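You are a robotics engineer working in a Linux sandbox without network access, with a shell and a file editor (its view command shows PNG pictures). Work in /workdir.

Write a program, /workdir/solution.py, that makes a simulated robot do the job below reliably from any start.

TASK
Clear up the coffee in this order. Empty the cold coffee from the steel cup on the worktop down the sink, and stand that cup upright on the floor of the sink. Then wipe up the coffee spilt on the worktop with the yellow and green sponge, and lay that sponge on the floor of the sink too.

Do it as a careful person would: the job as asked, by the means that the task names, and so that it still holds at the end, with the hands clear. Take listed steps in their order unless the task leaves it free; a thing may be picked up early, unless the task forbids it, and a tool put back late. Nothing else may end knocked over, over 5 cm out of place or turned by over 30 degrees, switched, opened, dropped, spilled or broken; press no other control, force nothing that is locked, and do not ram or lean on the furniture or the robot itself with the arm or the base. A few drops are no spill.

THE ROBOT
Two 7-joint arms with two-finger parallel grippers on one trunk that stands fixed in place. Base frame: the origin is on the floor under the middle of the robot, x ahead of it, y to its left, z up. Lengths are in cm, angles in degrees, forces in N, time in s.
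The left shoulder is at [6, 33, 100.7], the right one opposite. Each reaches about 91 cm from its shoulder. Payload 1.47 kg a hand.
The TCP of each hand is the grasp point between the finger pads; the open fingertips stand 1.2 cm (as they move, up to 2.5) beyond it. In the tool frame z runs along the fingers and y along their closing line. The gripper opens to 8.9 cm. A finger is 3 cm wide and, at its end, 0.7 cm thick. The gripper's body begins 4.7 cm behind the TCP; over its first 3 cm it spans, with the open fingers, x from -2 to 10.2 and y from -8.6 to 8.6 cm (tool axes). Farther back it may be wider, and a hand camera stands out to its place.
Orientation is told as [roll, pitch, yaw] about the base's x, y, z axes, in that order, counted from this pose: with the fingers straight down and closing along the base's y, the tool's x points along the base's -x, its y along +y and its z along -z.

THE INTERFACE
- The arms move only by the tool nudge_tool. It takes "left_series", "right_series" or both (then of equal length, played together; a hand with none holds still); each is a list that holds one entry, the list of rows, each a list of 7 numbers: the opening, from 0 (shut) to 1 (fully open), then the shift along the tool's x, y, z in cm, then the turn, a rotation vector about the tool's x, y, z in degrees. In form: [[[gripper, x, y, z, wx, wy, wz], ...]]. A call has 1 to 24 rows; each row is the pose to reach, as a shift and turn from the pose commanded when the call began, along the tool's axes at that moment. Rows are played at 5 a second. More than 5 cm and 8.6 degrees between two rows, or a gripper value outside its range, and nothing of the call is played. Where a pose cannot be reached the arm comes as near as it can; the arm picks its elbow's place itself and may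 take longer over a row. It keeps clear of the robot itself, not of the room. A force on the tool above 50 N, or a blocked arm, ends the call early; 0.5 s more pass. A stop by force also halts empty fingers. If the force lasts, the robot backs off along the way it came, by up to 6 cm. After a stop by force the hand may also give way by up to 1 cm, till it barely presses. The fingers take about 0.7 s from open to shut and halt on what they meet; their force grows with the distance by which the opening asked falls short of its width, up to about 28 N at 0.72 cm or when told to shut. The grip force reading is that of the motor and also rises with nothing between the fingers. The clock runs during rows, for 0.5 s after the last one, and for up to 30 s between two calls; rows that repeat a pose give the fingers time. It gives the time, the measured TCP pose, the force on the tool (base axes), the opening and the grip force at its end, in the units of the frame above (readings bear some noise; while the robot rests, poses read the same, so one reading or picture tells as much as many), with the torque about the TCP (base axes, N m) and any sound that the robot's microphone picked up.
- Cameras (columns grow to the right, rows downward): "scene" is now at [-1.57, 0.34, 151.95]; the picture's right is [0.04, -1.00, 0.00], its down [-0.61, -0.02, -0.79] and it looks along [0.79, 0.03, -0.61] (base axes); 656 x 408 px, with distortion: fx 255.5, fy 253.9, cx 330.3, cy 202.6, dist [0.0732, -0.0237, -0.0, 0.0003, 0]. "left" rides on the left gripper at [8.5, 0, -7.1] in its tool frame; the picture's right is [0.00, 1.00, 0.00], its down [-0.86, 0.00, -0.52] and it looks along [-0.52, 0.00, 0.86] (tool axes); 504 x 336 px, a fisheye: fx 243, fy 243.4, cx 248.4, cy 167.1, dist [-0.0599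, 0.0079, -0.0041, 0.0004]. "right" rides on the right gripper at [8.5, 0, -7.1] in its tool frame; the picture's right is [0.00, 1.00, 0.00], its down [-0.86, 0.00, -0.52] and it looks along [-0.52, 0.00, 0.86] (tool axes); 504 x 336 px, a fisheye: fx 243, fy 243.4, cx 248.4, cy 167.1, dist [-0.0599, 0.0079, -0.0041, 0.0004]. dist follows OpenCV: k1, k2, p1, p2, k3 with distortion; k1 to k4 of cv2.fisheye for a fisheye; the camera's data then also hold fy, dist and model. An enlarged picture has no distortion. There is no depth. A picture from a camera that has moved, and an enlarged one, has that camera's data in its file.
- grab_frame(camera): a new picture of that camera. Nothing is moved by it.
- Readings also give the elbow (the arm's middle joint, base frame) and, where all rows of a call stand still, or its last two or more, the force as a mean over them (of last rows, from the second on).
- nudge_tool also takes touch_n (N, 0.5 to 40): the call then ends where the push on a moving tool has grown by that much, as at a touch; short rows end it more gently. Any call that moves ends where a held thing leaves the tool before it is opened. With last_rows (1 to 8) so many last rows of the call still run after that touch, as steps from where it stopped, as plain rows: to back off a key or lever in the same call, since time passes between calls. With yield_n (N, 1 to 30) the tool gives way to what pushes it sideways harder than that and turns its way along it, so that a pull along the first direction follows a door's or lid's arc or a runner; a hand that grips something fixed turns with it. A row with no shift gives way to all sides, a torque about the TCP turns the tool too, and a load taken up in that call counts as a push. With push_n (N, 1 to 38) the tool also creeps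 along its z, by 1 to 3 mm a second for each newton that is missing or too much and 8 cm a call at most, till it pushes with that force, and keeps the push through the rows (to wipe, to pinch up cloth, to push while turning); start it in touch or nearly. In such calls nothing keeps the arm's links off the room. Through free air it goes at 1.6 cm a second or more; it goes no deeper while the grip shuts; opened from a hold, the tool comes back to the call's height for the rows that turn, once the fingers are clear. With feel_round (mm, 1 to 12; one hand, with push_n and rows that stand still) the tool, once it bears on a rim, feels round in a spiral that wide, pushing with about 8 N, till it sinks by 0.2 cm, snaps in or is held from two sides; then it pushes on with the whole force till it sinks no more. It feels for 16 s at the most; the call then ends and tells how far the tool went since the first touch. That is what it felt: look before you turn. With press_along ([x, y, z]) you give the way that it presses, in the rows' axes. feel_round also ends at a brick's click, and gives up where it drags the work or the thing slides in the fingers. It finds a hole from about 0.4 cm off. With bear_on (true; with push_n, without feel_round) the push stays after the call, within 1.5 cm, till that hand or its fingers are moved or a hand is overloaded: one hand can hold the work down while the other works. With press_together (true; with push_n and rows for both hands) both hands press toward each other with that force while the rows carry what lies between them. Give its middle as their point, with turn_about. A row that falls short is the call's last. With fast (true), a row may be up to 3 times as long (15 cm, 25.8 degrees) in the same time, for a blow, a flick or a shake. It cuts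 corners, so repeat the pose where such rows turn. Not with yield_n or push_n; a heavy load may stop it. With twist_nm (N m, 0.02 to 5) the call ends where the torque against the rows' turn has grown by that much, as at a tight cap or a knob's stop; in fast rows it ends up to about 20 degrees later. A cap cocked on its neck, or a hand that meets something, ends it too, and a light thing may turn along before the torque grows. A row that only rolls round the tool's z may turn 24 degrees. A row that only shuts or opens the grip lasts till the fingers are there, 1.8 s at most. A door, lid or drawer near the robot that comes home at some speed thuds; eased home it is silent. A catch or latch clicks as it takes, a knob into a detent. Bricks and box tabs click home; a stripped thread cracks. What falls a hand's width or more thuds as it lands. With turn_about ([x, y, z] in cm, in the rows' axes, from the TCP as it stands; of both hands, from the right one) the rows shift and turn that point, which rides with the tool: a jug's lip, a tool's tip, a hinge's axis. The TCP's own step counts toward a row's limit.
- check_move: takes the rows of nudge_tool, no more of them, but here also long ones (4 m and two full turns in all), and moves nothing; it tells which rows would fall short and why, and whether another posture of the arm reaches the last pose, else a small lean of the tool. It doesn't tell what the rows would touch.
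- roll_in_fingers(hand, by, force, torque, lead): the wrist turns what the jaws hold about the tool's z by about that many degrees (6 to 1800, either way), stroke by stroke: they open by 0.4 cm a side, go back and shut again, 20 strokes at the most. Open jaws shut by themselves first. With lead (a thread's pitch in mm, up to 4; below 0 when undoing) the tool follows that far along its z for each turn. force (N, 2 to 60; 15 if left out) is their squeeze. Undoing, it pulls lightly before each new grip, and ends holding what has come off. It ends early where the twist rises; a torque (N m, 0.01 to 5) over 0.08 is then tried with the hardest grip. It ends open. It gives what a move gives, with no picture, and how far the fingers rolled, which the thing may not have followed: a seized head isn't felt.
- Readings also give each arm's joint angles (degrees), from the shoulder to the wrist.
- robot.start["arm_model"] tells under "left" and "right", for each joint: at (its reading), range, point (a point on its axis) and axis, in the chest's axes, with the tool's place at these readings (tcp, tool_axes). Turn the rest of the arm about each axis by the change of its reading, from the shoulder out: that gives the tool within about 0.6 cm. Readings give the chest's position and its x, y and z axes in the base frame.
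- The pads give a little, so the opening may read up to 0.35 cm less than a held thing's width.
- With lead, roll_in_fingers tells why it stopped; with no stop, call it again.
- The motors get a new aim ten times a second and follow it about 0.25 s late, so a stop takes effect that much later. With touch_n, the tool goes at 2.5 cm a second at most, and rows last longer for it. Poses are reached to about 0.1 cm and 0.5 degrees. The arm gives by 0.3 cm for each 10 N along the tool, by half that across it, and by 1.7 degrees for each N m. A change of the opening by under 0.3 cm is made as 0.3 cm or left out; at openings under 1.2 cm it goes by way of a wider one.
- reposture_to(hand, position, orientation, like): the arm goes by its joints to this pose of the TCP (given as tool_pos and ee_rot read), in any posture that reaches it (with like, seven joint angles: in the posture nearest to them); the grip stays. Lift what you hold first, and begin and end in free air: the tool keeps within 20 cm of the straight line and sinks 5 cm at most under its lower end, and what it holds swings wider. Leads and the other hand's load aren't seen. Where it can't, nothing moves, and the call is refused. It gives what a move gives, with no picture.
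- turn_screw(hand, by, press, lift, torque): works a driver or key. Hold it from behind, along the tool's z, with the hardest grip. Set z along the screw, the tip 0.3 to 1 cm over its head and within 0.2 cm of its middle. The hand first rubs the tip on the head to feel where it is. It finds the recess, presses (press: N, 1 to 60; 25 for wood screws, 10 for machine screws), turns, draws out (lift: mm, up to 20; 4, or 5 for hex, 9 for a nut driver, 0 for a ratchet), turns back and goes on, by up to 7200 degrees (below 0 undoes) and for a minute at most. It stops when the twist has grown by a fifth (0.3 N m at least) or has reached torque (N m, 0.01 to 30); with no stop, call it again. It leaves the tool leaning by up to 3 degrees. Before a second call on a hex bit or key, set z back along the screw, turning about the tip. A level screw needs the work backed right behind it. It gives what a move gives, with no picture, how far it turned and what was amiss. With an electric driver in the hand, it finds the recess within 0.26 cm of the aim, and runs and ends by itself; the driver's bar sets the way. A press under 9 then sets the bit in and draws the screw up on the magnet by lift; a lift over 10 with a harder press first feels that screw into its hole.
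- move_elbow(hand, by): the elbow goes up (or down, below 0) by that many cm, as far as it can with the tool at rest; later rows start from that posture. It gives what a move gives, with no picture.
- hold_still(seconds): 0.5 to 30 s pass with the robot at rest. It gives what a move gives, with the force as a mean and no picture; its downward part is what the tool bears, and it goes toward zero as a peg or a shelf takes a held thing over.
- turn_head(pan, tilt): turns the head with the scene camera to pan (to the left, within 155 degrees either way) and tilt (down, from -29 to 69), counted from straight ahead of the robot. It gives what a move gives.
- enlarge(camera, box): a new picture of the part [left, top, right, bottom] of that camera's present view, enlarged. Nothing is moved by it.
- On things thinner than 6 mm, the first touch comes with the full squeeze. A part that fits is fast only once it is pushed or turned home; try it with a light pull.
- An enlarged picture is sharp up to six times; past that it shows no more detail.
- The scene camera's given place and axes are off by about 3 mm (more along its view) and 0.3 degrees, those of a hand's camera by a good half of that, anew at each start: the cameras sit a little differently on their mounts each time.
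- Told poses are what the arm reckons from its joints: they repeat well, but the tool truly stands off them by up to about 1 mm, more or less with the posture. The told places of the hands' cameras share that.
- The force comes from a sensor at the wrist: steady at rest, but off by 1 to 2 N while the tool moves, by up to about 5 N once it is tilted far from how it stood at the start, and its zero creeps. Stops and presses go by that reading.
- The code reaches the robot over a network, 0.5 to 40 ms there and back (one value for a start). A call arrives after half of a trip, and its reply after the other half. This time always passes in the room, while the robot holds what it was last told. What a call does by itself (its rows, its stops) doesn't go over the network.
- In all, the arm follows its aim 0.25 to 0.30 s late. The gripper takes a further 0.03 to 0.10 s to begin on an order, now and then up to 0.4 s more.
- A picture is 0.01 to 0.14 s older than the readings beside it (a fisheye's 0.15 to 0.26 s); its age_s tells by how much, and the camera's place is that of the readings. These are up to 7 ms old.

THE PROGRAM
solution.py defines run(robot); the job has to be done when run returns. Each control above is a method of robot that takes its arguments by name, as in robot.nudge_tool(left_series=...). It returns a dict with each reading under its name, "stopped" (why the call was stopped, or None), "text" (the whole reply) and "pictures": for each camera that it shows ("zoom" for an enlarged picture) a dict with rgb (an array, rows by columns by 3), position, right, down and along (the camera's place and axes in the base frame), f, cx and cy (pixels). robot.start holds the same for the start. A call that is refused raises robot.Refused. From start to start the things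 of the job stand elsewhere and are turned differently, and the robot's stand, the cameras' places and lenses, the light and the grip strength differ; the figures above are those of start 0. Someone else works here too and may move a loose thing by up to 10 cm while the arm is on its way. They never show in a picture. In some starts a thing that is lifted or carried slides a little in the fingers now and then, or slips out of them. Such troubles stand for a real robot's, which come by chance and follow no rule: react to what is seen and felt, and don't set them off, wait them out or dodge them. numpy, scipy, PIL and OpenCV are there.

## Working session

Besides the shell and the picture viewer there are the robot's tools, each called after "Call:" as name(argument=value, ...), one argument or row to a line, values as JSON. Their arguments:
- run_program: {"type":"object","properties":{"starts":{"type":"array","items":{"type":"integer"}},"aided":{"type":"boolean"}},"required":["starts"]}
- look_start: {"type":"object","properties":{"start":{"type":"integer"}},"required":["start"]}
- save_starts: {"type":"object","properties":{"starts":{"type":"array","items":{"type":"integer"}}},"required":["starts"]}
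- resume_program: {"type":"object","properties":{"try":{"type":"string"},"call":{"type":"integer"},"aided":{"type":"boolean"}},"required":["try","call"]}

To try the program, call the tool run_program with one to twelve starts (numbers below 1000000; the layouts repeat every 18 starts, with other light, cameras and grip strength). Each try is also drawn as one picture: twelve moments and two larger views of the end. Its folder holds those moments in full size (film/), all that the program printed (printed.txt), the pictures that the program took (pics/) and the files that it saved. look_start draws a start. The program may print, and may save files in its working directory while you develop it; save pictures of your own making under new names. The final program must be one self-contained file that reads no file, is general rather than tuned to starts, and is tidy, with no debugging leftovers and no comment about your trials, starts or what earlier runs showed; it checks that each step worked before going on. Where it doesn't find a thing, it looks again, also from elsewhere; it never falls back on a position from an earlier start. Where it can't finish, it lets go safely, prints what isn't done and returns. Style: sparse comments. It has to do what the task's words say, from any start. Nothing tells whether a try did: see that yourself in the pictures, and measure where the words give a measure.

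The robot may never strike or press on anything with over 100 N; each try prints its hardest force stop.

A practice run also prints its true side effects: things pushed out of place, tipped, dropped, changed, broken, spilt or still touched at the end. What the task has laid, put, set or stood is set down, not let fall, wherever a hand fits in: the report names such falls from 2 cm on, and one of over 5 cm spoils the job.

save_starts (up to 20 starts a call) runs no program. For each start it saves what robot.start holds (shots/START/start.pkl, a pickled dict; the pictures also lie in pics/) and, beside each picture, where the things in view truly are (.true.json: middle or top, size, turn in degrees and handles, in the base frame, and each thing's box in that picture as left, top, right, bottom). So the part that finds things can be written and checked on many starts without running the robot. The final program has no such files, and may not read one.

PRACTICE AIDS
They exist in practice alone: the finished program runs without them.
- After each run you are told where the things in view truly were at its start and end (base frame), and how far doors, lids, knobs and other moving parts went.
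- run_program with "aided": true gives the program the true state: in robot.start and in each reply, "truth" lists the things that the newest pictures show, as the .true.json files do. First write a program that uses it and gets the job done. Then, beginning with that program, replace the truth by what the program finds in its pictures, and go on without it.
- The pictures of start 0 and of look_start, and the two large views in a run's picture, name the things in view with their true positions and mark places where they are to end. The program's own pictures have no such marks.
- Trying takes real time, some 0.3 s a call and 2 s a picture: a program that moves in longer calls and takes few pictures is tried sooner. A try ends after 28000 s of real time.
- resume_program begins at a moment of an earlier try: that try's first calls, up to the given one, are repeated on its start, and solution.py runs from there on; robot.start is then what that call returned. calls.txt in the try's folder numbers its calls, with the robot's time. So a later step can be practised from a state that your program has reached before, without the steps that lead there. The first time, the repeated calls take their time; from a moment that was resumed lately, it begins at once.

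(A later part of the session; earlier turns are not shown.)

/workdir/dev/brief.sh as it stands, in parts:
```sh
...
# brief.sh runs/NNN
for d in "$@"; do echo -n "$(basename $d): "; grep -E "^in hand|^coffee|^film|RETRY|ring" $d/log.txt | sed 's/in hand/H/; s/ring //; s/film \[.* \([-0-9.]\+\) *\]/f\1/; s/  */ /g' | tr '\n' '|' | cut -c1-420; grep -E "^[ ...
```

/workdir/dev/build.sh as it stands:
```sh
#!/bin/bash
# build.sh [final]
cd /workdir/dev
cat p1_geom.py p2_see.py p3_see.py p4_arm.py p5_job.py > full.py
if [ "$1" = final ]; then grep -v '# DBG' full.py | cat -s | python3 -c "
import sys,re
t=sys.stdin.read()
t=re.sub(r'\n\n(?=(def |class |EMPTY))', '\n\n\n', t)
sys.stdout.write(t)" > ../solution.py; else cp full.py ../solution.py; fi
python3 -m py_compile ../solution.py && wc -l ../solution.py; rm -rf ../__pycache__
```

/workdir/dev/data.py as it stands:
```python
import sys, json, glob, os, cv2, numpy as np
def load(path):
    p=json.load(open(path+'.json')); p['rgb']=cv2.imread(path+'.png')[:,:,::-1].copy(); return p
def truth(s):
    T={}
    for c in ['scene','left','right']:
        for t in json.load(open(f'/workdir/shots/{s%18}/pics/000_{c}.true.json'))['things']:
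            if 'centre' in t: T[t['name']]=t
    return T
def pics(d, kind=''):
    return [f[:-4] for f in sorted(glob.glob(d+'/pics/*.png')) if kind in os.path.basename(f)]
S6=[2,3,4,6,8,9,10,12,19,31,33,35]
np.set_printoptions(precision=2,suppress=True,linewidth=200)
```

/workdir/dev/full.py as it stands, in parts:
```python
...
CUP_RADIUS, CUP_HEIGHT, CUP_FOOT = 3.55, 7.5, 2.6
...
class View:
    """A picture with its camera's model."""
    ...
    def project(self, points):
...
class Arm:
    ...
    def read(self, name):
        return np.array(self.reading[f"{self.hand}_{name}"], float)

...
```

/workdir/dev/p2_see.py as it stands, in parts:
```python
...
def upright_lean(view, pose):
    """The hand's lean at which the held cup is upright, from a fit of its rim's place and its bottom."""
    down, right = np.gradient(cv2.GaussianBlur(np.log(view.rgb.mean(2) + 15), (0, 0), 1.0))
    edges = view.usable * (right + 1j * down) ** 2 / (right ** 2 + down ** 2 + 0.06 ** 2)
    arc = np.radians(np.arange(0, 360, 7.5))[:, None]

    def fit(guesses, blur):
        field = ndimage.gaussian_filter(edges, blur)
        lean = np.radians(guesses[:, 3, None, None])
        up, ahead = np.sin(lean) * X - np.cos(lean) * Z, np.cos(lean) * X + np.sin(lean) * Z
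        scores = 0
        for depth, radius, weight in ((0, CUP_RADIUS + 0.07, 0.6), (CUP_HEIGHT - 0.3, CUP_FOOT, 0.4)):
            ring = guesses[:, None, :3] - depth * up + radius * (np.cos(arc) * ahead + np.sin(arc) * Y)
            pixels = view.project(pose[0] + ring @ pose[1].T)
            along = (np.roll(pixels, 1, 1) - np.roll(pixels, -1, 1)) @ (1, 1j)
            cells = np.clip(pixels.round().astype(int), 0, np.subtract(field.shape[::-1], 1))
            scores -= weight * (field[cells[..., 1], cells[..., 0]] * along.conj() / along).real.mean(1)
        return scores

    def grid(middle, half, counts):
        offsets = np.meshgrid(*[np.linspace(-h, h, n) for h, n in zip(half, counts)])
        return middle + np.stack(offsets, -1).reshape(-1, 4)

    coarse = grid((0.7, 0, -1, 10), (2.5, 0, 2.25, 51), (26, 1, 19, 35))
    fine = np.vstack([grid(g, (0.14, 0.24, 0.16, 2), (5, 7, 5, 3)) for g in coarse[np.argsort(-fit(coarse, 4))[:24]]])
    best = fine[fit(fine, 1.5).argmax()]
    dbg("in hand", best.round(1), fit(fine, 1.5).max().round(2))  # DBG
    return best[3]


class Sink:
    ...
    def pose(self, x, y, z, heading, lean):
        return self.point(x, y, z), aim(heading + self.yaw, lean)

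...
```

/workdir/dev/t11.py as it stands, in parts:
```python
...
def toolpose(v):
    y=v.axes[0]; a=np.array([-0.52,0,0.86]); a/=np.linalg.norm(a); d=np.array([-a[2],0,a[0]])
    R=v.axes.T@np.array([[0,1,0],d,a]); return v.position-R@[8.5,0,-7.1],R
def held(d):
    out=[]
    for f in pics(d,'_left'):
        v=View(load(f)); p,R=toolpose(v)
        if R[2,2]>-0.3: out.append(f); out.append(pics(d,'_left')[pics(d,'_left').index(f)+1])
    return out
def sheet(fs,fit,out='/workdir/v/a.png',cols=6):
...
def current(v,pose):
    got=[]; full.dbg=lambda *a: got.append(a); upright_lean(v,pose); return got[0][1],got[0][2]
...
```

View /workdir/v/a.png

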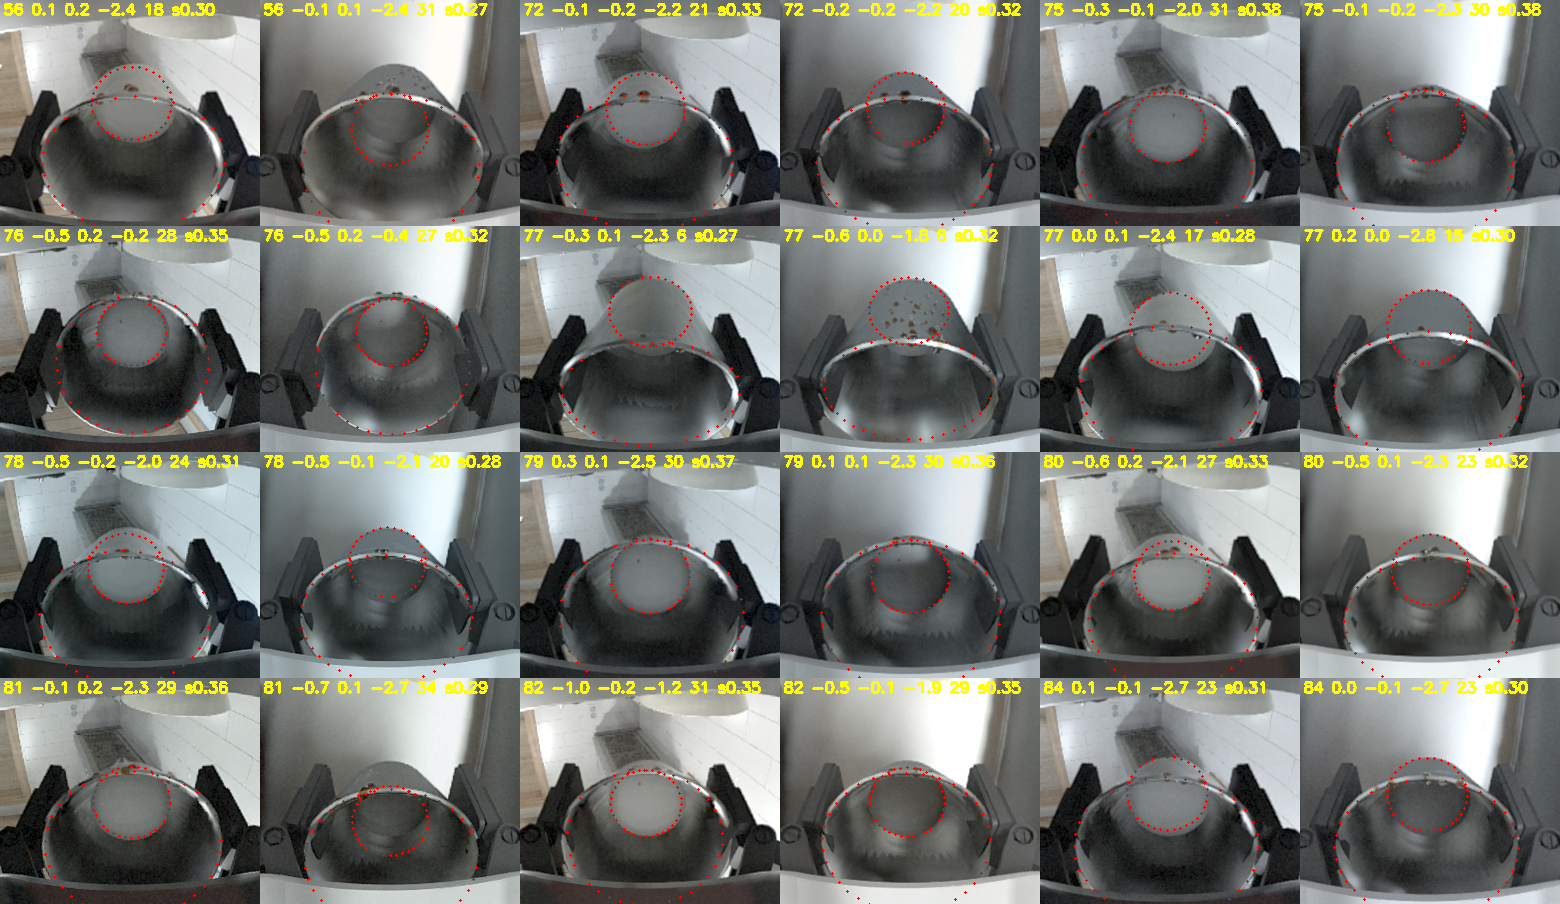

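```bash
cd /workdir/dev; for s in 76 82 77; do echo == $s; sed -n '/seen 2/,/^coffee/p' ../runs/011_start$s/log.txt | sed 's/\[[- 0-9]*\] F/F/; s/STOP stopped in row.*/STOP/' | grep -v "ring\|seen\|swing" | awk '/^coffee/{print; exit} {print}' | cut -c1-100; done
python3 - <<'E'
def sub(path, old, new):
    t=open(path).read(); assert t.count(old)==1, (path, old[:60], t.count(old)); open(path,'w').write(t.replace(old,new))
t=open('p2_see.py').read(); i=t.index('    def fit(guesses, blur)'); j=t.index('    def grid(')
t=t[:i]+'''    camera = (view.position - pose[0]) @ pose[1]

    def follows(field, ring):
        pixels = view.project(pose[0] + ring @ pose[1].T)
        along = (np.roll(pixels, 1, 1) - np.roll(pixels, -1, 1)) @ (1, 1j)
        cells = np.clip(pixels.round().astype(int), 0, np.subtract(field.shape[::-1], 1))
        return -(field[cells[..., 1], cells[..., 0]] * along.conj() / along).real

    def fit(guesses, blur):
        field = ndimage.gaussian_filter(edges, blur)
        middle, lean = guesses[:, None, :3], np.radians(guesses[:, 3, None, None])
        up = np.sin(lean) * X - np.cos(lean) * Z
        circle = np.cos(arc) * np.cross(up, Y) + np.sin(arc) * Y
        bottom = middle - (CUP_HEIGHT - 0.3) * up + CUP_FOOT * circle
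        # Where the bottom is seen in line with the rim, the rim's edge must not count twice.
        over = np.sum((camera - middle) * up, 2, keepdims=True)
        crossing = camera + (bottom - camera) * over / np.maximum(over + CUP_HEIGHT - 0.3, 1)
        apart = np.abs(np.linalg.norm(crossing - middle, axis=2) - CUP_RADIUS) > 0.5
        return (0.6 * follows(field, middle + (CUP_RADIUS + 0.07) * circle).mean(1)
                + 0.4 * (follows(field, bottom) * apart).sum(1) / np.maximum(apart.sum(1), 0.75 * len(arc)))

'''+t[j:]
t=t.replace('''[:, None]

    camera =''','''[:, None]
    camera =''')
open('p2_see.py','w').write(t)
E
./build.sh; python3 - <<'E'
from t11 import *
fs=[f for d in sorted(glob.glob('/workdir/runs/011_*')) for f in held(d)]
sheet(fs[:24],current)
for d in sorted(glob.glob('/workdir/runs/00[89]_*')+glob.glob('/workdir/runs/01[01]_*')):
    print(d[-11:],[(lambda v:(lambda g,s:(g.tolist(),float(s)))(*current(v,toolpose(v))))(View(load(f))) for f in held(d)])
E
```

```text
== 76
19.2 l 1  [64.9 -9.  93.4] F [-0.2 -0.4  0. ] o 7.25 23.8  
20.4 l 3  [65.  -9.  95.4] F [-0.2 -0.5 -1.3] o 7.25 23.5  
24.2 l 16  [60.5 10.6 95.5] F [-0.1 -0.4 -1.2] o 6.79 24.0  
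25.8 l 5  [60.3 10.6 91. ] F [-0.1 -0.5 -1.2] o 6.79 24.0  
28.9 l 13  [60.5 10.6 91. ] F [ 0.1  0.3 -1.2] o 6.79 24.3  
32.1 l 13  [60.3 10.6 91. ] F [ 0.   0.1 -1. ] o 6.79 23.9  
35.5 l 14  [62.6  9.6 86.3] F [-0.2 -0.4 -1.8] o 6.79 23.8  
38.9 l 14  [65.4  9.6 91. ] F [-0.4 -0.3 -2.1] o 6.79 23.4  
in hand [-0.4  0.2 -0.2 28. ] 0.35
46.5 l 17  [60.4 10.6 91. ] F [ 0.1  0.2 -0.5] o 6.79 23.1  
51.5 l 17  [60.3 10.5 91. ] F [-0.1 -0.3 -0.6] o 6.79 23.3  
54.0 l 9  [61.8 35.6 87.9] F [ 0.  -0.2 -1.4] o 6.79 23.8  
in hand [-0.4  0.2 -0.3 27. ] 0.32
56.8 l 1  [61.6 35.7 88. ] F [-0.1 -0.2 -1. ] o 6.79 23.5  
62.0 l 19 {'touch_n': 6} [61.6 35.7 78.7] F [-0.1  0.  -1.1] o 6.79 22.5  
63.5 l 19 {'touch_n': 3} [61.6 35.7 77.8] F [ 0.1  0.  -0.4] o 6.79 22.9 STOP
64.7 l 16 {'touch_n': 6} [61.6 35.8 77.8] F [ 0.4 -0.1 -0.1] o 6.79 22.8 STOP
65.6 l 1  [61.6 35.8 77.8] F [-0.1 -0.2 -0.4] o 8.88 0.1  
67.4 l 6  [60.4 42.5 91. ] F [ 0.  -0.3 -0.5] o 8.88 0.1  
coffee 0.0 [-5.4  2.5 77.7]
== 82
19.7 l 1  [ 65.6 -22.2  93.6] F [-0.1 -0.7  1.1] o 7.08 27.4  
20.8 l 3  [ 65.6 -22.2  95.6] F [-0.1 -0.8 -0.1] o 7.08 27.2  
21.9 l 3  [ 61.8 -22.2  95.5] F [ 0.2 -1.1 -0.1] o 7.08 27.5  
23.9 l 7  [ 59.8 -13.6  95.5] F [-0.1 -1.2  0. ] o 7.08 27.5  
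27.4 l 15  [56.   5.5 95.4] F [-0.1 -1.3 -0.2] o 6.92 23.8  
29.4 l 5  [55.8  5.4 91. ] F [ 0.2 -1.1  0.1] o 6.85 27.1  
32.5 l 13  [55.8  5.4 91. ] F [ 0.1 -0.2 -0.8] o 6.85 27.3  
35.7 l 13  [55.8  5.3 91. ] F [-0.1 -0.2 -1.2] o 6.85 26.9  
39.0 l 14  [57.9  4.4 86.2] F [-0.2 -0.6  0. ] o 6.85 27.4  
42.3 l 14  [60.7  4.4 91.1] F [-0.8 -1.7 -1. ] o 6.85 26.0  
in hand [-0.9 -0.2 -1.2 31. ] 0.35
49.9 l 17  [55.8  5.4 91. ] F [ 0.3  0.2 -0.7] o 6.85 26.1  
54.0 l 17  [55.8  5.4 91.1] F [ 0.1 -2.1  0.2] o 6.85 25.5  
56.4 l 9  [57.  30.5 88. ] F [-0.4  0.   0.3] o 6.85 26.1  
in hand [-0.5 -0.1 -1.9 28. ] 0.35
58.2 l 1  [57.  30.4 88. ] F [-0.2  0.  -0.1] o 6.85 26.0  
62.5 l 19 {'touch_n': 6} [57.  30.4 78.7] F [0.  0.  0.2] o 6.85 25.9  
65.4 l 19 {'touch_n': 3} [57.  30.4 75.8] F [-0.1 -0.1  1. ] o 6.85 25.5 STOP
66.3 l 1  [57.  30.4 75.8] F [-0.2  0.   1. ] o 8.88 0.0  
68.2 l 7  [55.7 38.4 91. ] F [-0.4 -0.6  0.3] o 8.88 0.1  
coffee 0.0 [-4.9  3.3 77.7]
== 77
18.6 r 1  [ 67.7 -26.5  93.5] F [-0.2 -0.2  0.6] o 7.28 27.4  
19.8 r 3  [ 67.6 -26.5  95.5] F [-0.4  0.3 -0.8] o 7.28 27.8  
22.4 r 10  [ 64.2 -14.8  95.6] F [ 0.2 -0.6  2.9] o 6.8 27.5  
23.5 r 16 {'touch_n': 3} [ 64.2 -14.8  95.6] F [-0.7 -0.3  1.4] o 6.8 27.5 STOP
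24.8 r 16 {'touch_n': 6} [ 64.2 -14.8  95.6] F [-0.1 -0.1  1.1] o 6.8 27.5 STOP
25.8 r 1  [ 64.2 -14.8  95.6] F [-0.5  0.4  0.3] o 8.88 0.1  
27.4 r 4  [ 61.2 -15.7 104. ] F [-0.1  0.6  0.3] o 8.88 0.0  
29.6 r 8  [ 46.3 -33.8 113. ] F [-0.5 -0.3 -0.1] o 8.88 0.1  
36.0 l 8  [ 59.8 -11.3 105.1] F [-0.5  0.4  1.1] o 8.88 0.1  
37.5 l 3  [ 63.4 -13.6  98.2] F [-0.2  0.4  0.2] o 8.88 0.0  
40.5 l 11 {'touch_n': 4} [ 65.6 -15.2  93.7] F [-0.4  0.9  0.3] o 8.88 0.1  
42.4 l 1  [ 65.6 -15.2  93.6] F [-0.2  0.3  0.8] o 7.15 27.0  
43.6 l 3  [ 65.5 -15.2  95.6] F [-0.1  0.5 -1.3] o 7.15 27.5  
47.4 l 16  [60.2  5.2 95.6] F [ 0.1  0.3 -0.8] o 7.04 24.3  
49.0 l 5  [60.2  5.2 91. ] F [-0.3  0.6 -0.8] o 7.04 24.4  
52.2 l 13  [60.2  5.2 91.1] F [-0.3  0.1 -0.8] o 7.04 23.8  
55.4 l 13  [60.2  5.2 91. ] F [-0.2  0.7 -1. ] o 7.04 24.1  
58.8 l 14  [62.3  4.2 86.2] F [-0.1  0.5 -0.7] o 6.85 26.7  
62.2 l 14  [65.2  4.2 90.9] F [-0.9  0.4 -0.3] o 6.85 26.6  
in hand [-0.3  0.1 -2.3  6. ] 0.27
69.9 l 17  [60.2  5.2 91.1] F [-0.4  0.1  0.4] o 6.85 27.1  
73.9 l 17  [60.2  5.2 90.9] F [-0.8  0.3  0. ] o 6.85 27.4  
76.1 l 8  [61.4 30.2 88. ] F [-0.4  0.4  0.2] o 6.85 26.7  
in hand [-0.7  0.1 -1.8  6. ] 0.31
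78.6 l 4  [61.4 30.3 88. ] F [-0.2  0.3 -0.4] o 6.85 26.7  
83.0 l 19 {'touch_n': 6} [61.4 30.2 78.6] F [-0.6  0.5 -0.4] o 6.85 27.0  
86.0 l 19 {'touch_n': 3} [61.5 30.2 75.7] F [-0.1  0.1  0.6] o 6.85 26.5 STOP
87.0 l 1  [61.4 30.2 75.7] F [0.1 0.  0.4] o 8.88 0.0  
89.0 l 7  [61.2 31.8 91. ] F [-0.4  0.2 -0.3] o 8.88 0.0  
coffee 0.0 [-5.   2.9 77.7]
913 ../solution.py
008_start40 [([1.2, 0.0, -1.6, 31.0], 0.4), ([1.3, -0.1, -1.7, 31.0], 0.45)]
008_start41 [([1.0, -0.2, -1.6, 22.0], 0.43), ([0.9, -0.2, -1.6, 22.0], 0.46)]
008_start42 [([1.1, -0.2, -1.7, 26.0], 0.44), ([1.1, -0.2, -1.8, 25.0], 0.44)]
008_start45 [([1.1, -0.1, -1.9, 28.0], 0.42), ([1.1, -0.1, -2.0, 28.0], 0.44)]
008_start55 [([0.7, -0.1, -1.2, 31.0], 0.43), ([0.7, -0.1, -1.3, 30.0], 0.4)]
008_start56 [([1.4, 0.2, -2.1, 5.0], 0.35), ([1.4, 0.2, -2.2, 5.0], 0.29)]
009_start54 [([0.9, 0.2, -1.5, 30.0], 0.37), ([1.2, 0.2, -1.8, 28.0], 0.41)]
009_start57 [([0.9, 0.0, -1.5, 19.0], 0.35), ([1.1, 0.0, -1.7, 19.0], 0.34)]
009_start61 [([0.8, 0.0, -1.7, 30.0], 0.37), ([0.7, 0.0, -1.7, 30.0], 0.41)]
009_start62 [([0.9, 0.1, -1.5, 27.0], 0.39), ([0.7, 0.2, -1.6, 26.0], 0.39)]
009_start64 [([1.2, 0.0, -1.7, 29.0], 0.39), ([1.0, 0.1, -1.7, 28.0], 0.4)]
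009_start65 [([1.4, -0.2, -1.8, 3.0], 0.39), ([1.5, -0.2, -1.8, 4.0], 0.38)]
009_start67 [([1.5, -0.1, -1.4, 32.0], 0.41), ([1.4, -0.1, -1.6, 31.0], 0.46)]
009_start68 [([1.1, -0.2, -1.9, 30.0], 0.43), ([1.1, -0.2, -2.1, 29.0], 0.39)]
009_start69 [([1.2, 0.1, -1.7, 30.0], 0.39), ([1.3, 0.0, -1.8, 30.0], 0.41)]
009_start70 [([1.1, 0.1, -1.5, 27.0], 0.45), ([1.1, 0.2, -1.6, 27.0], 0.44)]
009_start71 [([0.9, 0.2, -1.4, 28.0], 0.42), ([0.9, 0.1, -1.8, 26.0], 0.41)]
010_start56 [([1.5, 0.1, -1.9, -2.0], 0.3), ([1.7, 0.1, -1.9, 0.0], 0.32)]
010_start65 [([0.9, -0.2, -1.8, 27.0], 0.39), ([1.3, -0.2, -2.0, 28.0], 0.39)]
010_start72 [([1.3, 0.0, -2.0, 19.0], 0.39), ([1.4, 0.0, -2.1, 19.0], 0.37)]
010_start74 [([0.9, 0.0, -1.5, 28.0], 0.45), ([0.8, 0.1, -1.6, 27.0], 0.42)]
011_start56 [([0.1, 0.2, -2.4, 17.0], 0.34), ([0.1, 0.2, -2.4, 16.0], 0.32)]
011_start72 [([-0.1, -0.2, -2.2, 20.0], 0.37), ([-0.2, -0.2, -2.2, 21.0], 0.35)]
011_start75 [([-0.3, -0.1, -2.0, 31.0], 0.38), ([0.1, -0.1, -2.3, 31.0], 0.36)]
011_start76 [([-0.8, 0.2, 0.2, 30.0], 0.36), ([-0.6, 0.2, -0.2, 29.0], 0.3)]
011_start77 [([-0.3, 0.1, -2.3, 6.0], 0.28), ([-0.3, 0.1, -2.2, 7.0], 0.32), ([0.1, 0.0, -2.5, 18.0], 0.33), ([0.2, 0.0, -2.8, 15.0], 0.34)]
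011_start78 [([-0.5, -0.2, -2.0, 21.0], 0.35), ([-0.5, -0.1, -2.1, 20.0], 0.32)]
011_start79 [([0.1, 0.0, -2.2, 31.0], 0.35), ([0.1, 0.1, -2.4, 30.0], 0.35)]
011_start80 [([-0.6, 0.2, -2.1, 27.0], 0.37), ([-0.5, 0.1, -2.3, 23.0], 0.34)]
011_start81 [([-0.3, 0.2, -1.8, 32.0], 0.36), ([-1.3, 0.1, -1.8, 20.0], 0.34)]
011_start82 [([-1.0, -0.2, -1.2, 31.0], 0.36), ([-0.4, -0.1, -2.0, 28.0], 0.33)]
011_start84 [([0.1, -0.1, -2.7, 23.0], 0.34), ([0.0, -0.1, -2.7, 23.0], 0.3)]
011_start85 [([-0.5, 0.1, -1.9, 30.0], 0.37), ([-0.5, 0.0, -2.8, 20.0], 0.33)]
```

View /workdir/v/a.png

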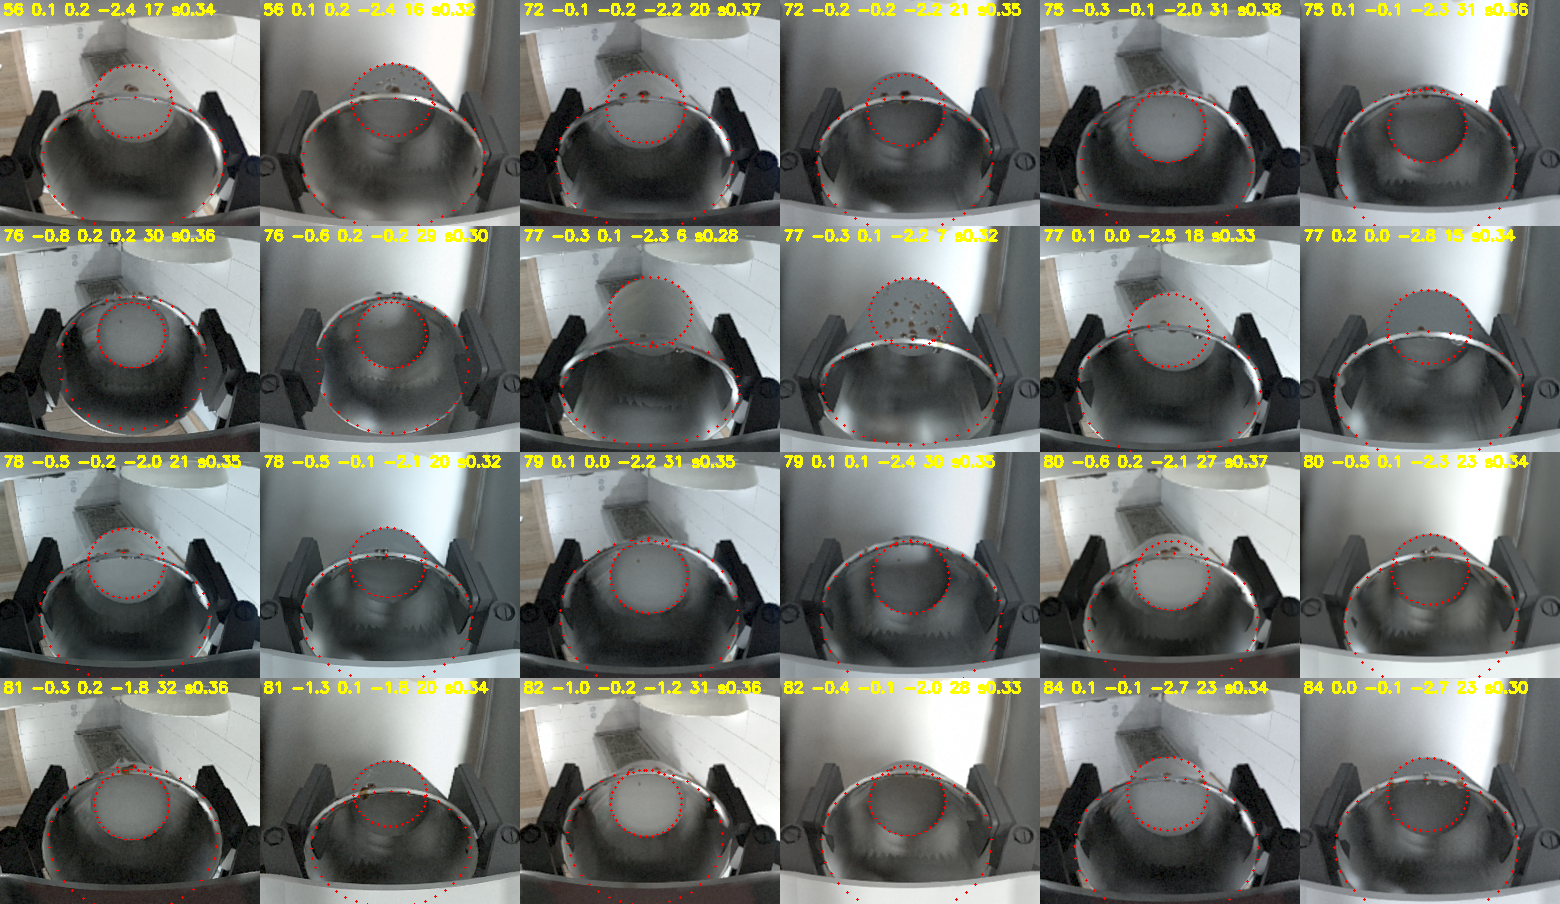

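```bash
cd /workdir; cat dev/build.sh; wc -l dev/p*.py; sed -n 1,330p solution.py
```

```text
#!/bin/bash
# build.sh [final]
cd /workdir/dev
cat p1_geom.py p2_see.py p3_see.py p4_arm.py p5_job.py > full.py
if [ "$1" = final ]; then grep -v '# DBG' full.py | cat -s | python3 -c "
import sys,re
t=sys.stdin.read()
t=re.sub(r'\n\n(?=(def |class |EMPTY))', '\n\n\n', t)
sys.stdout.write(t)" > ../solution.py; else cp full.py ../solution.py; fi
python3 -m py_compile ../solution.py && wc -l ../solution.py; rm -rf ../__pycache__
  164 dev/p1_geom.py
  116 dev/p2_see.py
   59 dev/p3_see.py
  148 dev/p4_arm.py
  426 dev/p5_job.py
   18 dev/plan1.py
    9 dev/plan2.py
   13 dev/plan3.py
   18 dev/plan4.py
   21 dev/plan5.py
  992 total
"""Empty the steel cup down the sink and stand it there, wipe up the spill, lay the sponge in the sink.

Lengths are in cm and angles in degrees, in the base frame unless said otherwise.
"""
import cv2
import numpy as np
from scipy import ndimage
from scipy.spatial.transform import Rotation, Slerp

WORKTOP, SINK_FLOOR = 88.0, 70.2
BASIN = (-16.3, 16.3, -33.9, 33.9)   # front, back, right and left edge, from the basin's middle
CORNER = 7.0
FLANGE = (-19.6, 24.0, -38.4, 38.4)
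CADDY = (6.3, -4.0)                  # its front and right edge; it hangs on the basin's back wall
CUP_RADIUS, CUP_HEIGHT, CUP_FOOT = 3.55, 7.5, 2.6
SPONGE = (9.0, 6.0, 3.2)
GRASP = {"cup": 5.5, "sponge": 3.1}  # height of the TCP over what they rest on
BESIDE_SINK = -42.0
CUP_LEAN, POUR = 30, 82              # lean of the hand that carries the cup, and backward as it pours
HOVER, NEAR = 11.5, 4.8              # heights over a grasp from which the hand looks
LEEWAY = ((2.5, 2.5, 1, 15), (1, 1, 1, 8), (0.8, 0.8, 1, 10))   # misaim borne at each of the three looks

X, Y, Z = np.eye(3)
REST = np.diag([-1.0, 1.0, -1.0])
GRIPPER = np.array([(0, 8.6, -6.5), (0, -8.6, -6.5), (10.7, 0, -7)])   # its outermost points, in the tool's axes
def dbg(*a):  # DBG
    with open("log.txt", "a") as f: print(*a, file=f)  # DBG


class Failed(Exception):
    pass


class OutOfReach(Failed):
    pass


def turn(axis, angle):
    return Rotation.from_rotvec(np.radians(angle) * np.asarray(axis, float)).as_matrix()


def aim(heading, lean=0.0):
    """Fingers down, swung by `lean` toward `heading`; the hand's camera is on the heading's side."""
    return turn(Z, heading) @ turn(Y, -lean) @ np.diag([1.0, -1.0, -1.0])


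def angle_between(a, b):
    return np.degrees(Rotation.from_matrix(a.T @ b).magnitude())


def backed(pose, rise):
    """The pose drawn back along its fingers till it stands so much higher."""
    position, rotation = pose
    return position + rotation[:, 2] * rise / rotation[2, 2], rotation


def at(xy, z):
    return np.array([xy[0], xy[1], z], float)


def bearing(vector):
    return np.degrees(np.arctan2(vector[1], vector[0]))


def gap(a, b):
    return np.hypot(a[0] - b[0], a[1] - b[1])


class View:
    """A picture with its camera's model."""

    def __init__(self, picture):
        self.rgb = np.asarray(picture["rgb"], np.float32)
        self.position = np.array(picture["position"], float)
        self.axes = np.array([picture[k] for k in ("right", "down", "along")], float)
        self.focal = np.array([picture["f"], picture.get("fy", picture["f"])])
        self.middle = np.array([picture["cx"], picture["cy"]])
        self.dist = np.array(picture.get("dist", np.zeros(5)), float)
        self.fisheye = picture.get("model") == "fisheye"
        self.usable = np.ones(self.rgb.shape[:2], np.uint8)
        if self.fisheye:
            rows, cols = np.indices(self.usable.shape)
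            self.usable[np.hypot(cols - self.middle[0], rows - self.middle[1]) > 0.98 * self.focal[0]] = 0
            self.usable[int(0.9 * len(rows)):] = 0   # the gripper's body

    def project(self, points):
        x, y, z = np.moveaxis((np.asarray(points, float) - self.position) @ self.axes.T, -1, 0)
        k = self.dist
        if self.fisheye:
            off = np.hypot(x, y) + 1e-9
            angle = np.minimum(np.arctan2(off, z), 1.5)
            scale = angle * np.polyval([k[3], k[2], k[1], k[0], 1], angle ** 2) / off
        else:
            z = np.maximum(z, 1e-3)
            scale = np.polyval([k[4], k[1], k[0], 1], np.minimum((x * x + y * y) / z ** 2, 3.0)) / z
        return np.stack([x * scale, y * scale], -1) * self.focal + self.middle


class Plan:
    """A view redrawn to scale on a plane through `middle`, spanned by the first two of `axes`."""

    def __init__(self, view, middle, half, cell, axes=np.eye(3)):
        along = [np.arange(-h, h + cell / 2, cell) for h in np.broadcast_to(half, 2)]
        self.cell = cell
        self.points = middle + along[0][:, None, None] * axes[:, 0] + along[1][None, :, None] * axes[:, 1]
        pixels = np.clip(view.project(self.points), -9, 9999).astype(np.float32)
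        self.rgb = cv2.remap(view.rgb, pixels, None, cv2.INTER_LINEAR, borderMode=cv2.BORDER_REPLICATE)
        self.seen = cv2.remap(view.usable, pixels, None, cv2.INTER_NEAREST) > 0

    def disc(self, radius):
        size = 2 * max(1, round(radius / self.cell)) + 1
        return cv2.getStructuringElement(cv2.MORPH_ELLIPSE, (size, size))

    def blur(self, image, sigma):
        return cv2.GaussianBlur(image.astype(np.float32), (0, 0), sigma / self.cell)

    def shade(self):
        return np.log(self.rgb.mean(2) + 10)

    def colour(self):
        """Logs of red to green and of blue to green, zero on the picture's prevailing grey."""
        logs = np.log(self.blur(self.rgb, self.cell) + 6)
        tint = logs[..., [0, 2]] - logs[..., [1]]
        grey = self.seen & (np.abs(tint).max(2) < 0.2) & (self.rgb.max(2) < 250) & (self.rgb.min(2) > 40)
        if grey.sum() > 50:
            tint -= np.median(tint[grey], axis=0)
        return tint[..., 0], tint[..., 1]

    def patches(self, mask, least):
        """The connected parts of a mask that cover at least so many square cm."""
        labels, count = ndimage.label(mask & self.seen)
        sizes = np.bincount(labels.ravel(), minlength=count + 1) * self.cell ** 2
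        return [labels == k for k in range(1, count + 1) if sizes[k] >= least]

    def area(self, mask):
        return mask.sum() * self.cell ** 2


def ring_scores(plan, radius, sharpness):
    """How well the edges round each cell follow a circle, light or dark: about 0 to 1."""
    du, dv = np.gradient(plan.blur(plan.shade(), sharpness), plan.cell)
    size = np.hypot(du, dv) + 1e-9
    weight = plan.seen / (size * (size + 0.03 / sharpness))
    n = int((radius + 3 * sharpness) / plan.cell) + 1
    u, v = np.mgrid[-n:n + 1, -n:n + 1] * plan.cell
    off = np.hypot(u, v) + 1e-9
    ring = np.exp(-0.5 * ((off - radius) / sharpness) ** 2)
    ring /= ring.sum()

    def spread(image, kernel):
        return cv2.filter2D(image.astype(np.float32), -1, kernel.astype(np.float32), borderType=cv2.BORDER_CONSTANT)

    fit = (spread(weight * (du * du - dv * dv), ring * (u * u - v * v) / off ** 2)
           + spread(weight * 2 * du * dv, ring * 2 * u * v / off ** 2))
    return fit / np.maximum(spread(plan.seen, ring), 0.7)


def peaks(plan, scores, count, apart=3.0):
    scores, found = scores.copy(), []
    for _ in range(count):
        best = np.unravel_index(scores.argmax(), scores.shape)
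        found.append((float(scores[best]), plan.points[best]))
        scores[np.linalg.norm(plan.points - plan.points[best], axis=2) < apart] = -9
    return found


def cup_candidates(view, middle, half):
    """Places of upright cups on the worktop seen from afar, best first: a round rim over a smooth grey wall."""
    plan = Plan(view, at(middle, WORKTOP + CUP_HEIGHT), half, 0.15)
    found = []
    for score, rim in peaks(plan, ring_scores(plan, CUP_RADIUS, 0.15), 12):
        across = turn(Z, bearing(rim - view.position)) @ Y
        wall = Plan(view, at(rim, WORKTOP + 2.2), (2.2, 1.5), 0.1, np.array([across, Z, X]).T)
        du, dv = np.gradient(wall.blur(wall.shade(), 0.15), wall.cell)
        tint = np.ptp(np.log(wall.rgb.mean((0, 1)) + 6))
        found.append((score - 0.6 * min(np.abs(dv).mean(), 0.5) - 0.3 * max(tint - 0.2, 0), rim))
    return [rim for score, rim in sorted(found, key=lambda f: -f[0]) if score > 0.25]


def cup_from_above(view, near, ground, within):
    """The middle of an upright cup's rim, or None."""
    plan = Plan(view, at(near, ground + CUP_HEIGHT), within + CUP_RADIUS + 1, 0.08)
    scores = ring_scores(plan, CUP_RADIUS, 0.1)
    scores[np.linalg.norm(plan.points[..., :2] - near[:2], axis=2) > within] = 0
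    score, rim = peaks(plan, scores, 1)[0]
    dbg("  ring", round(score, 2))  # DBG
    return rim if score > (0.42 if gap(rim, near) < 1.5 else 0.55) else None


def upright_lean(view, pose):
    """The hand's lean at which the held cup is upright, from a fit of its rim's place and its bottom."""
    down, right = np.gradient(cv2.GaussianBlur(np.log(view.rgb.mean(2) + 15), (0, 0), 1.0))
    edges = view.usable * (right + 1j * down) ** 2 / (right ** 2 + down ** 2 + 0.06 ** 2)
    arc = np.radians(np.arange(0, 360, 7.5))[:, None]
    camera = (view.position - pose[0]) @ pose[1]

    def follows(field, ring):
        pixels = view.project(pose[0] + ring @ pose[1].T)
        along = (np.roll(pixels, 1, 1) - np.roll(pixels, -1, 1)) @ (1, 1j)
        cells = np.clip(pixels.round().astype(int), 0, np.subtract(field.shape[::-1], 1))
        return -(field[cells[..., 1], cells[..., 0]] * along.conj() / along).real

    def fit(guesses, blur):
        field = ndimage.gaussian_filter(edges, blur)
        middle, lean = guesses[:, None, :3], np.radians(guesses[:, 3, None, None])
        up = np.sin(lean) * X - np.cos(lean) * Z
        circle = np.cos(arc) * np.cross(up, Y) + np.sin(arc) * Y
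        bottom = middle - (CUP_HEIGHT - 0.3) * up + CUP_FOOT * circle
        # Where the bottom is seen in line with the rim, the rim's edge must not count twice.
        over = np.sum((camera - middle) * up, 2, keepdims=True)
        crossing = camera + (bottom - camera) * over / np.maximum(over + CUP_HEIGHT - 0.3, 1)
        apart = np.abs(np.linalg.norm(crossing - middle, axis=2) - CUP_RADIUS) > 0.5
        return (0.6 * follows(field, middle + (CUP_RADIUS + 0.07) * circle).mean(1)
                + 0.4 * (follows(field, bottom) * apart).sum(1) / np.maximum(apart.sum(1), 0.75 * len(arc)))

    def grid(middle, half, counts):
        offsets = np.meshgrid(*[np.linspace(-h, h, n) for h, n in zip(half, counts)])
        return middle + np.stack(offsets, -1).reshape(-1, 4)

    coarse = grid((0.7, 0, -1, 10), (2.5, 0, 2.25, 51), (26, 1, 19, 35))
    fine = np.vstack([grid(g, (0.14, 0.24, 0.16, 2), (5, 7, 5, 3)) for g in coarse[np.argsort(-fit(coarse, 4))[:24]]])
    best = fine[fit(fine, 1.5).argmax()]
    dbg("in hand", best.round(1), fit(fine, 1.5).max().round(2))  # DBG
    return best[3]


class Sink:
    def __init__(self, middle, yaw):
        self.middle, self.yaw = np.array(middle[:2]), yaw

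    def point(self, x, y, z):
        return at(self.middle, z) + turn(Z, self.yaw) @ [x, y, 0]

    def pose(self, x, y, z, heading, lean):
        return self.point(x, y, z), aim(heading + self.yaw, lean)

    def local(self, points):
        return (points - at(self.middle, 0)) @ turn(Z, self.yaw)

    def holds(self, points, margin=0.0):
        x, y, _ = np.moveaxis(self.local(points), -1, 0)
        return np.hypot(np.maximum(abs(x) - BASIN[1] + CORNER, 0), np.maximum(abs(y) - BASIN[3] + CORNER, 0)) < CORNER - margin

    def has_room(self, pose):
        """Whether the open gripper keeps clear of the basin's walls and the caddy."""
        points = pose[0] + GRIPPER @ pose[1].T
        x, y, z = self.local(points).T
        return np.all((z > WORKTOP + 2) | self.holds(points, 0.5) & ((x < CADDY[0] - 0.5) | (y < CADDY[1] - 2)))


def sink_outline():
    """Points on the straight edges of the flange and the basin, each with its outward normal."""
    edges = []
    for (front, back, right, left), corner in ((FLANGE, 2), (BASIN, CORNER)):
        for y in np.arange(right + corner, left - 10, 1.0):
            edges += [(front, y, -1, 0), (back, y, 1, 0)]
        edges += [(x, right, 0, -1) for x in np.arange(front + corner, back - corner, 0.4)]
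    return np.array(edges)


def find_sink(view, near, within, yaws):
    """The sink whose outline best parts the light worktop from the flange and that from the basin."""
    plan = Plan(view, at(near, WORKTOP), np.add(within, (30, 44)), 0.2)
    shade = plan.blur(cv2.morphologyEx(plan.shade(), cv2.MORPH_CLOSE, plan.disc(0.6)), 0.2)
    slope = [np.tanh(g / 0.15) * plan.seen for g in np.gradient(shade, plan.cell)]
    edges, best = sink_outline(), (-1, None)
    half = np.round(np.divide((30, 44), plan.cell)).astype(int)
    inner = (slice(half[0], -half[0]), slice(half[1], -half[1]))
    for yaw in yaws:
        spin = turn(Z, yaw)[:2, :2]
        cells = np.round(edges[:, :2] @ spin.T / plan.cell).astype(int) + half
        scores = 0
        for axis in (0, 1):
            kernel = np.zeros(2 * half + 1, np.float32)
            np.add.at(kernel, tuple(cells.T), (edges[:, 2:] @ spin.T)[:, axis] / len(edges))
            scores = scores + cv2.matchTemplate(slope[axis].astype(np.float32), kernel, cv2.TM_CCORR)
        top = np.unravel_index(scores.argmax(), scores.shape)
        if scores[top] > best[0]:
            best = (scores[top], Sink(plan.points[inner][top], yaw))
    return best


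def coffee_share(view, rim):
    """How much of the standing cup's bottom is brown or dark, from 0 to 1."""
    plan = Plan(view, rim - (CUP_HEIGHT - 0.5) * Z, 8, 0.06)
    red, blue = plan.colour()
    shade = plan.shade()
    coffee = (red - blue > 0.1) | (shade < np.median(shade[plan.seen]) - 0.8)
    return coffee[np.linalg.norm(plan.points[..., :2] - rim[:2], axis=2) < 1.6].mean()


def find_sponge(view, near, ground, within):
    """The sponge as x, y, the height it lies on and the heading of its length, or None."""
    plan = Plan(view, at(near, ground + SPONGE[2]), np.add(within, 6), 0.12)
    red, blue = plan.colour()
    shade = plan.blur(plan.shade(), 0.15)
    green = (red < -0.16) & (blue < -0.07)
    yellow = (np.abs(red - 0.1) < 0.17) & (blue < -0.4)
    dark = shade < np.median(shade[plan.seen]) - 0.15 if plan.seen.any() else green
    for mask in (green & dark, green, yellow):
        found = []
        for patch in plan.patches(cv2.morphologyEx(mask.astype(np.uint8), cv2.MORPH_OPEN, plan.disc(0.4)) > 0, 30):
            middle, size, heading = cv2.minAreaRect(plan.points[patch][:, :2].astype(np.float32))
            misfit = np.abs(np.sort(size)[::-1] - SPONGE[:2]).max()
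            if misfit < 1.6 and plan.area(patch) > 0.75 * size[0] * size[1]:
                found.append((misfit, (*middle, ground, heading + (90 if size[0] < size[1] else 0))))
        if found:
            return np.array(min(found)[1])
    return None


def find_spills(view, sink):
    """The puddles of coffee on the worktop right of the sink, each as its points."""
    plan = Plan(view, sink.point(0, -62, WORKTOP), (22.5, 27), 0.2, turn(Z, sink.yaw))
    red, blue = plan.colour()
    brown = (red > 0.23) & (blue < -0.15)
    return [plan.points[patch] for patch in plan.patches(brown, 1.5)
            if np.median(blue[patch]) < -0.48 and not (patch[-1].any() or patch[:, 0].any())]


def find_film(view, spill, least_tint):
    """The points on and round a spill where the worktop is still tinted by coffee."""
    low, high = spill.min(0), spill.max(0)
    plan = Plan(view, (low + high) / 2, (high - low)[:2] / 2 + 7, 0.1)
    red, blue = plan.colour()
    shade = plan.shade()
    clear = plan.seen & (shade > plan.blur(shade, 1.0)) & (plan.rgb.max(2) < 252) & (red > -0.08)
    close = np.all((plan.points > low - 2.5) & (plan.points < high + 2.5), axis=2)
    tint = plan.blur((red - blue) * (clear & close), 0.5) / np.maximum(plan.blur(clear & close, 0.5), 0.15)
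    if (clear & ~close).any():
```

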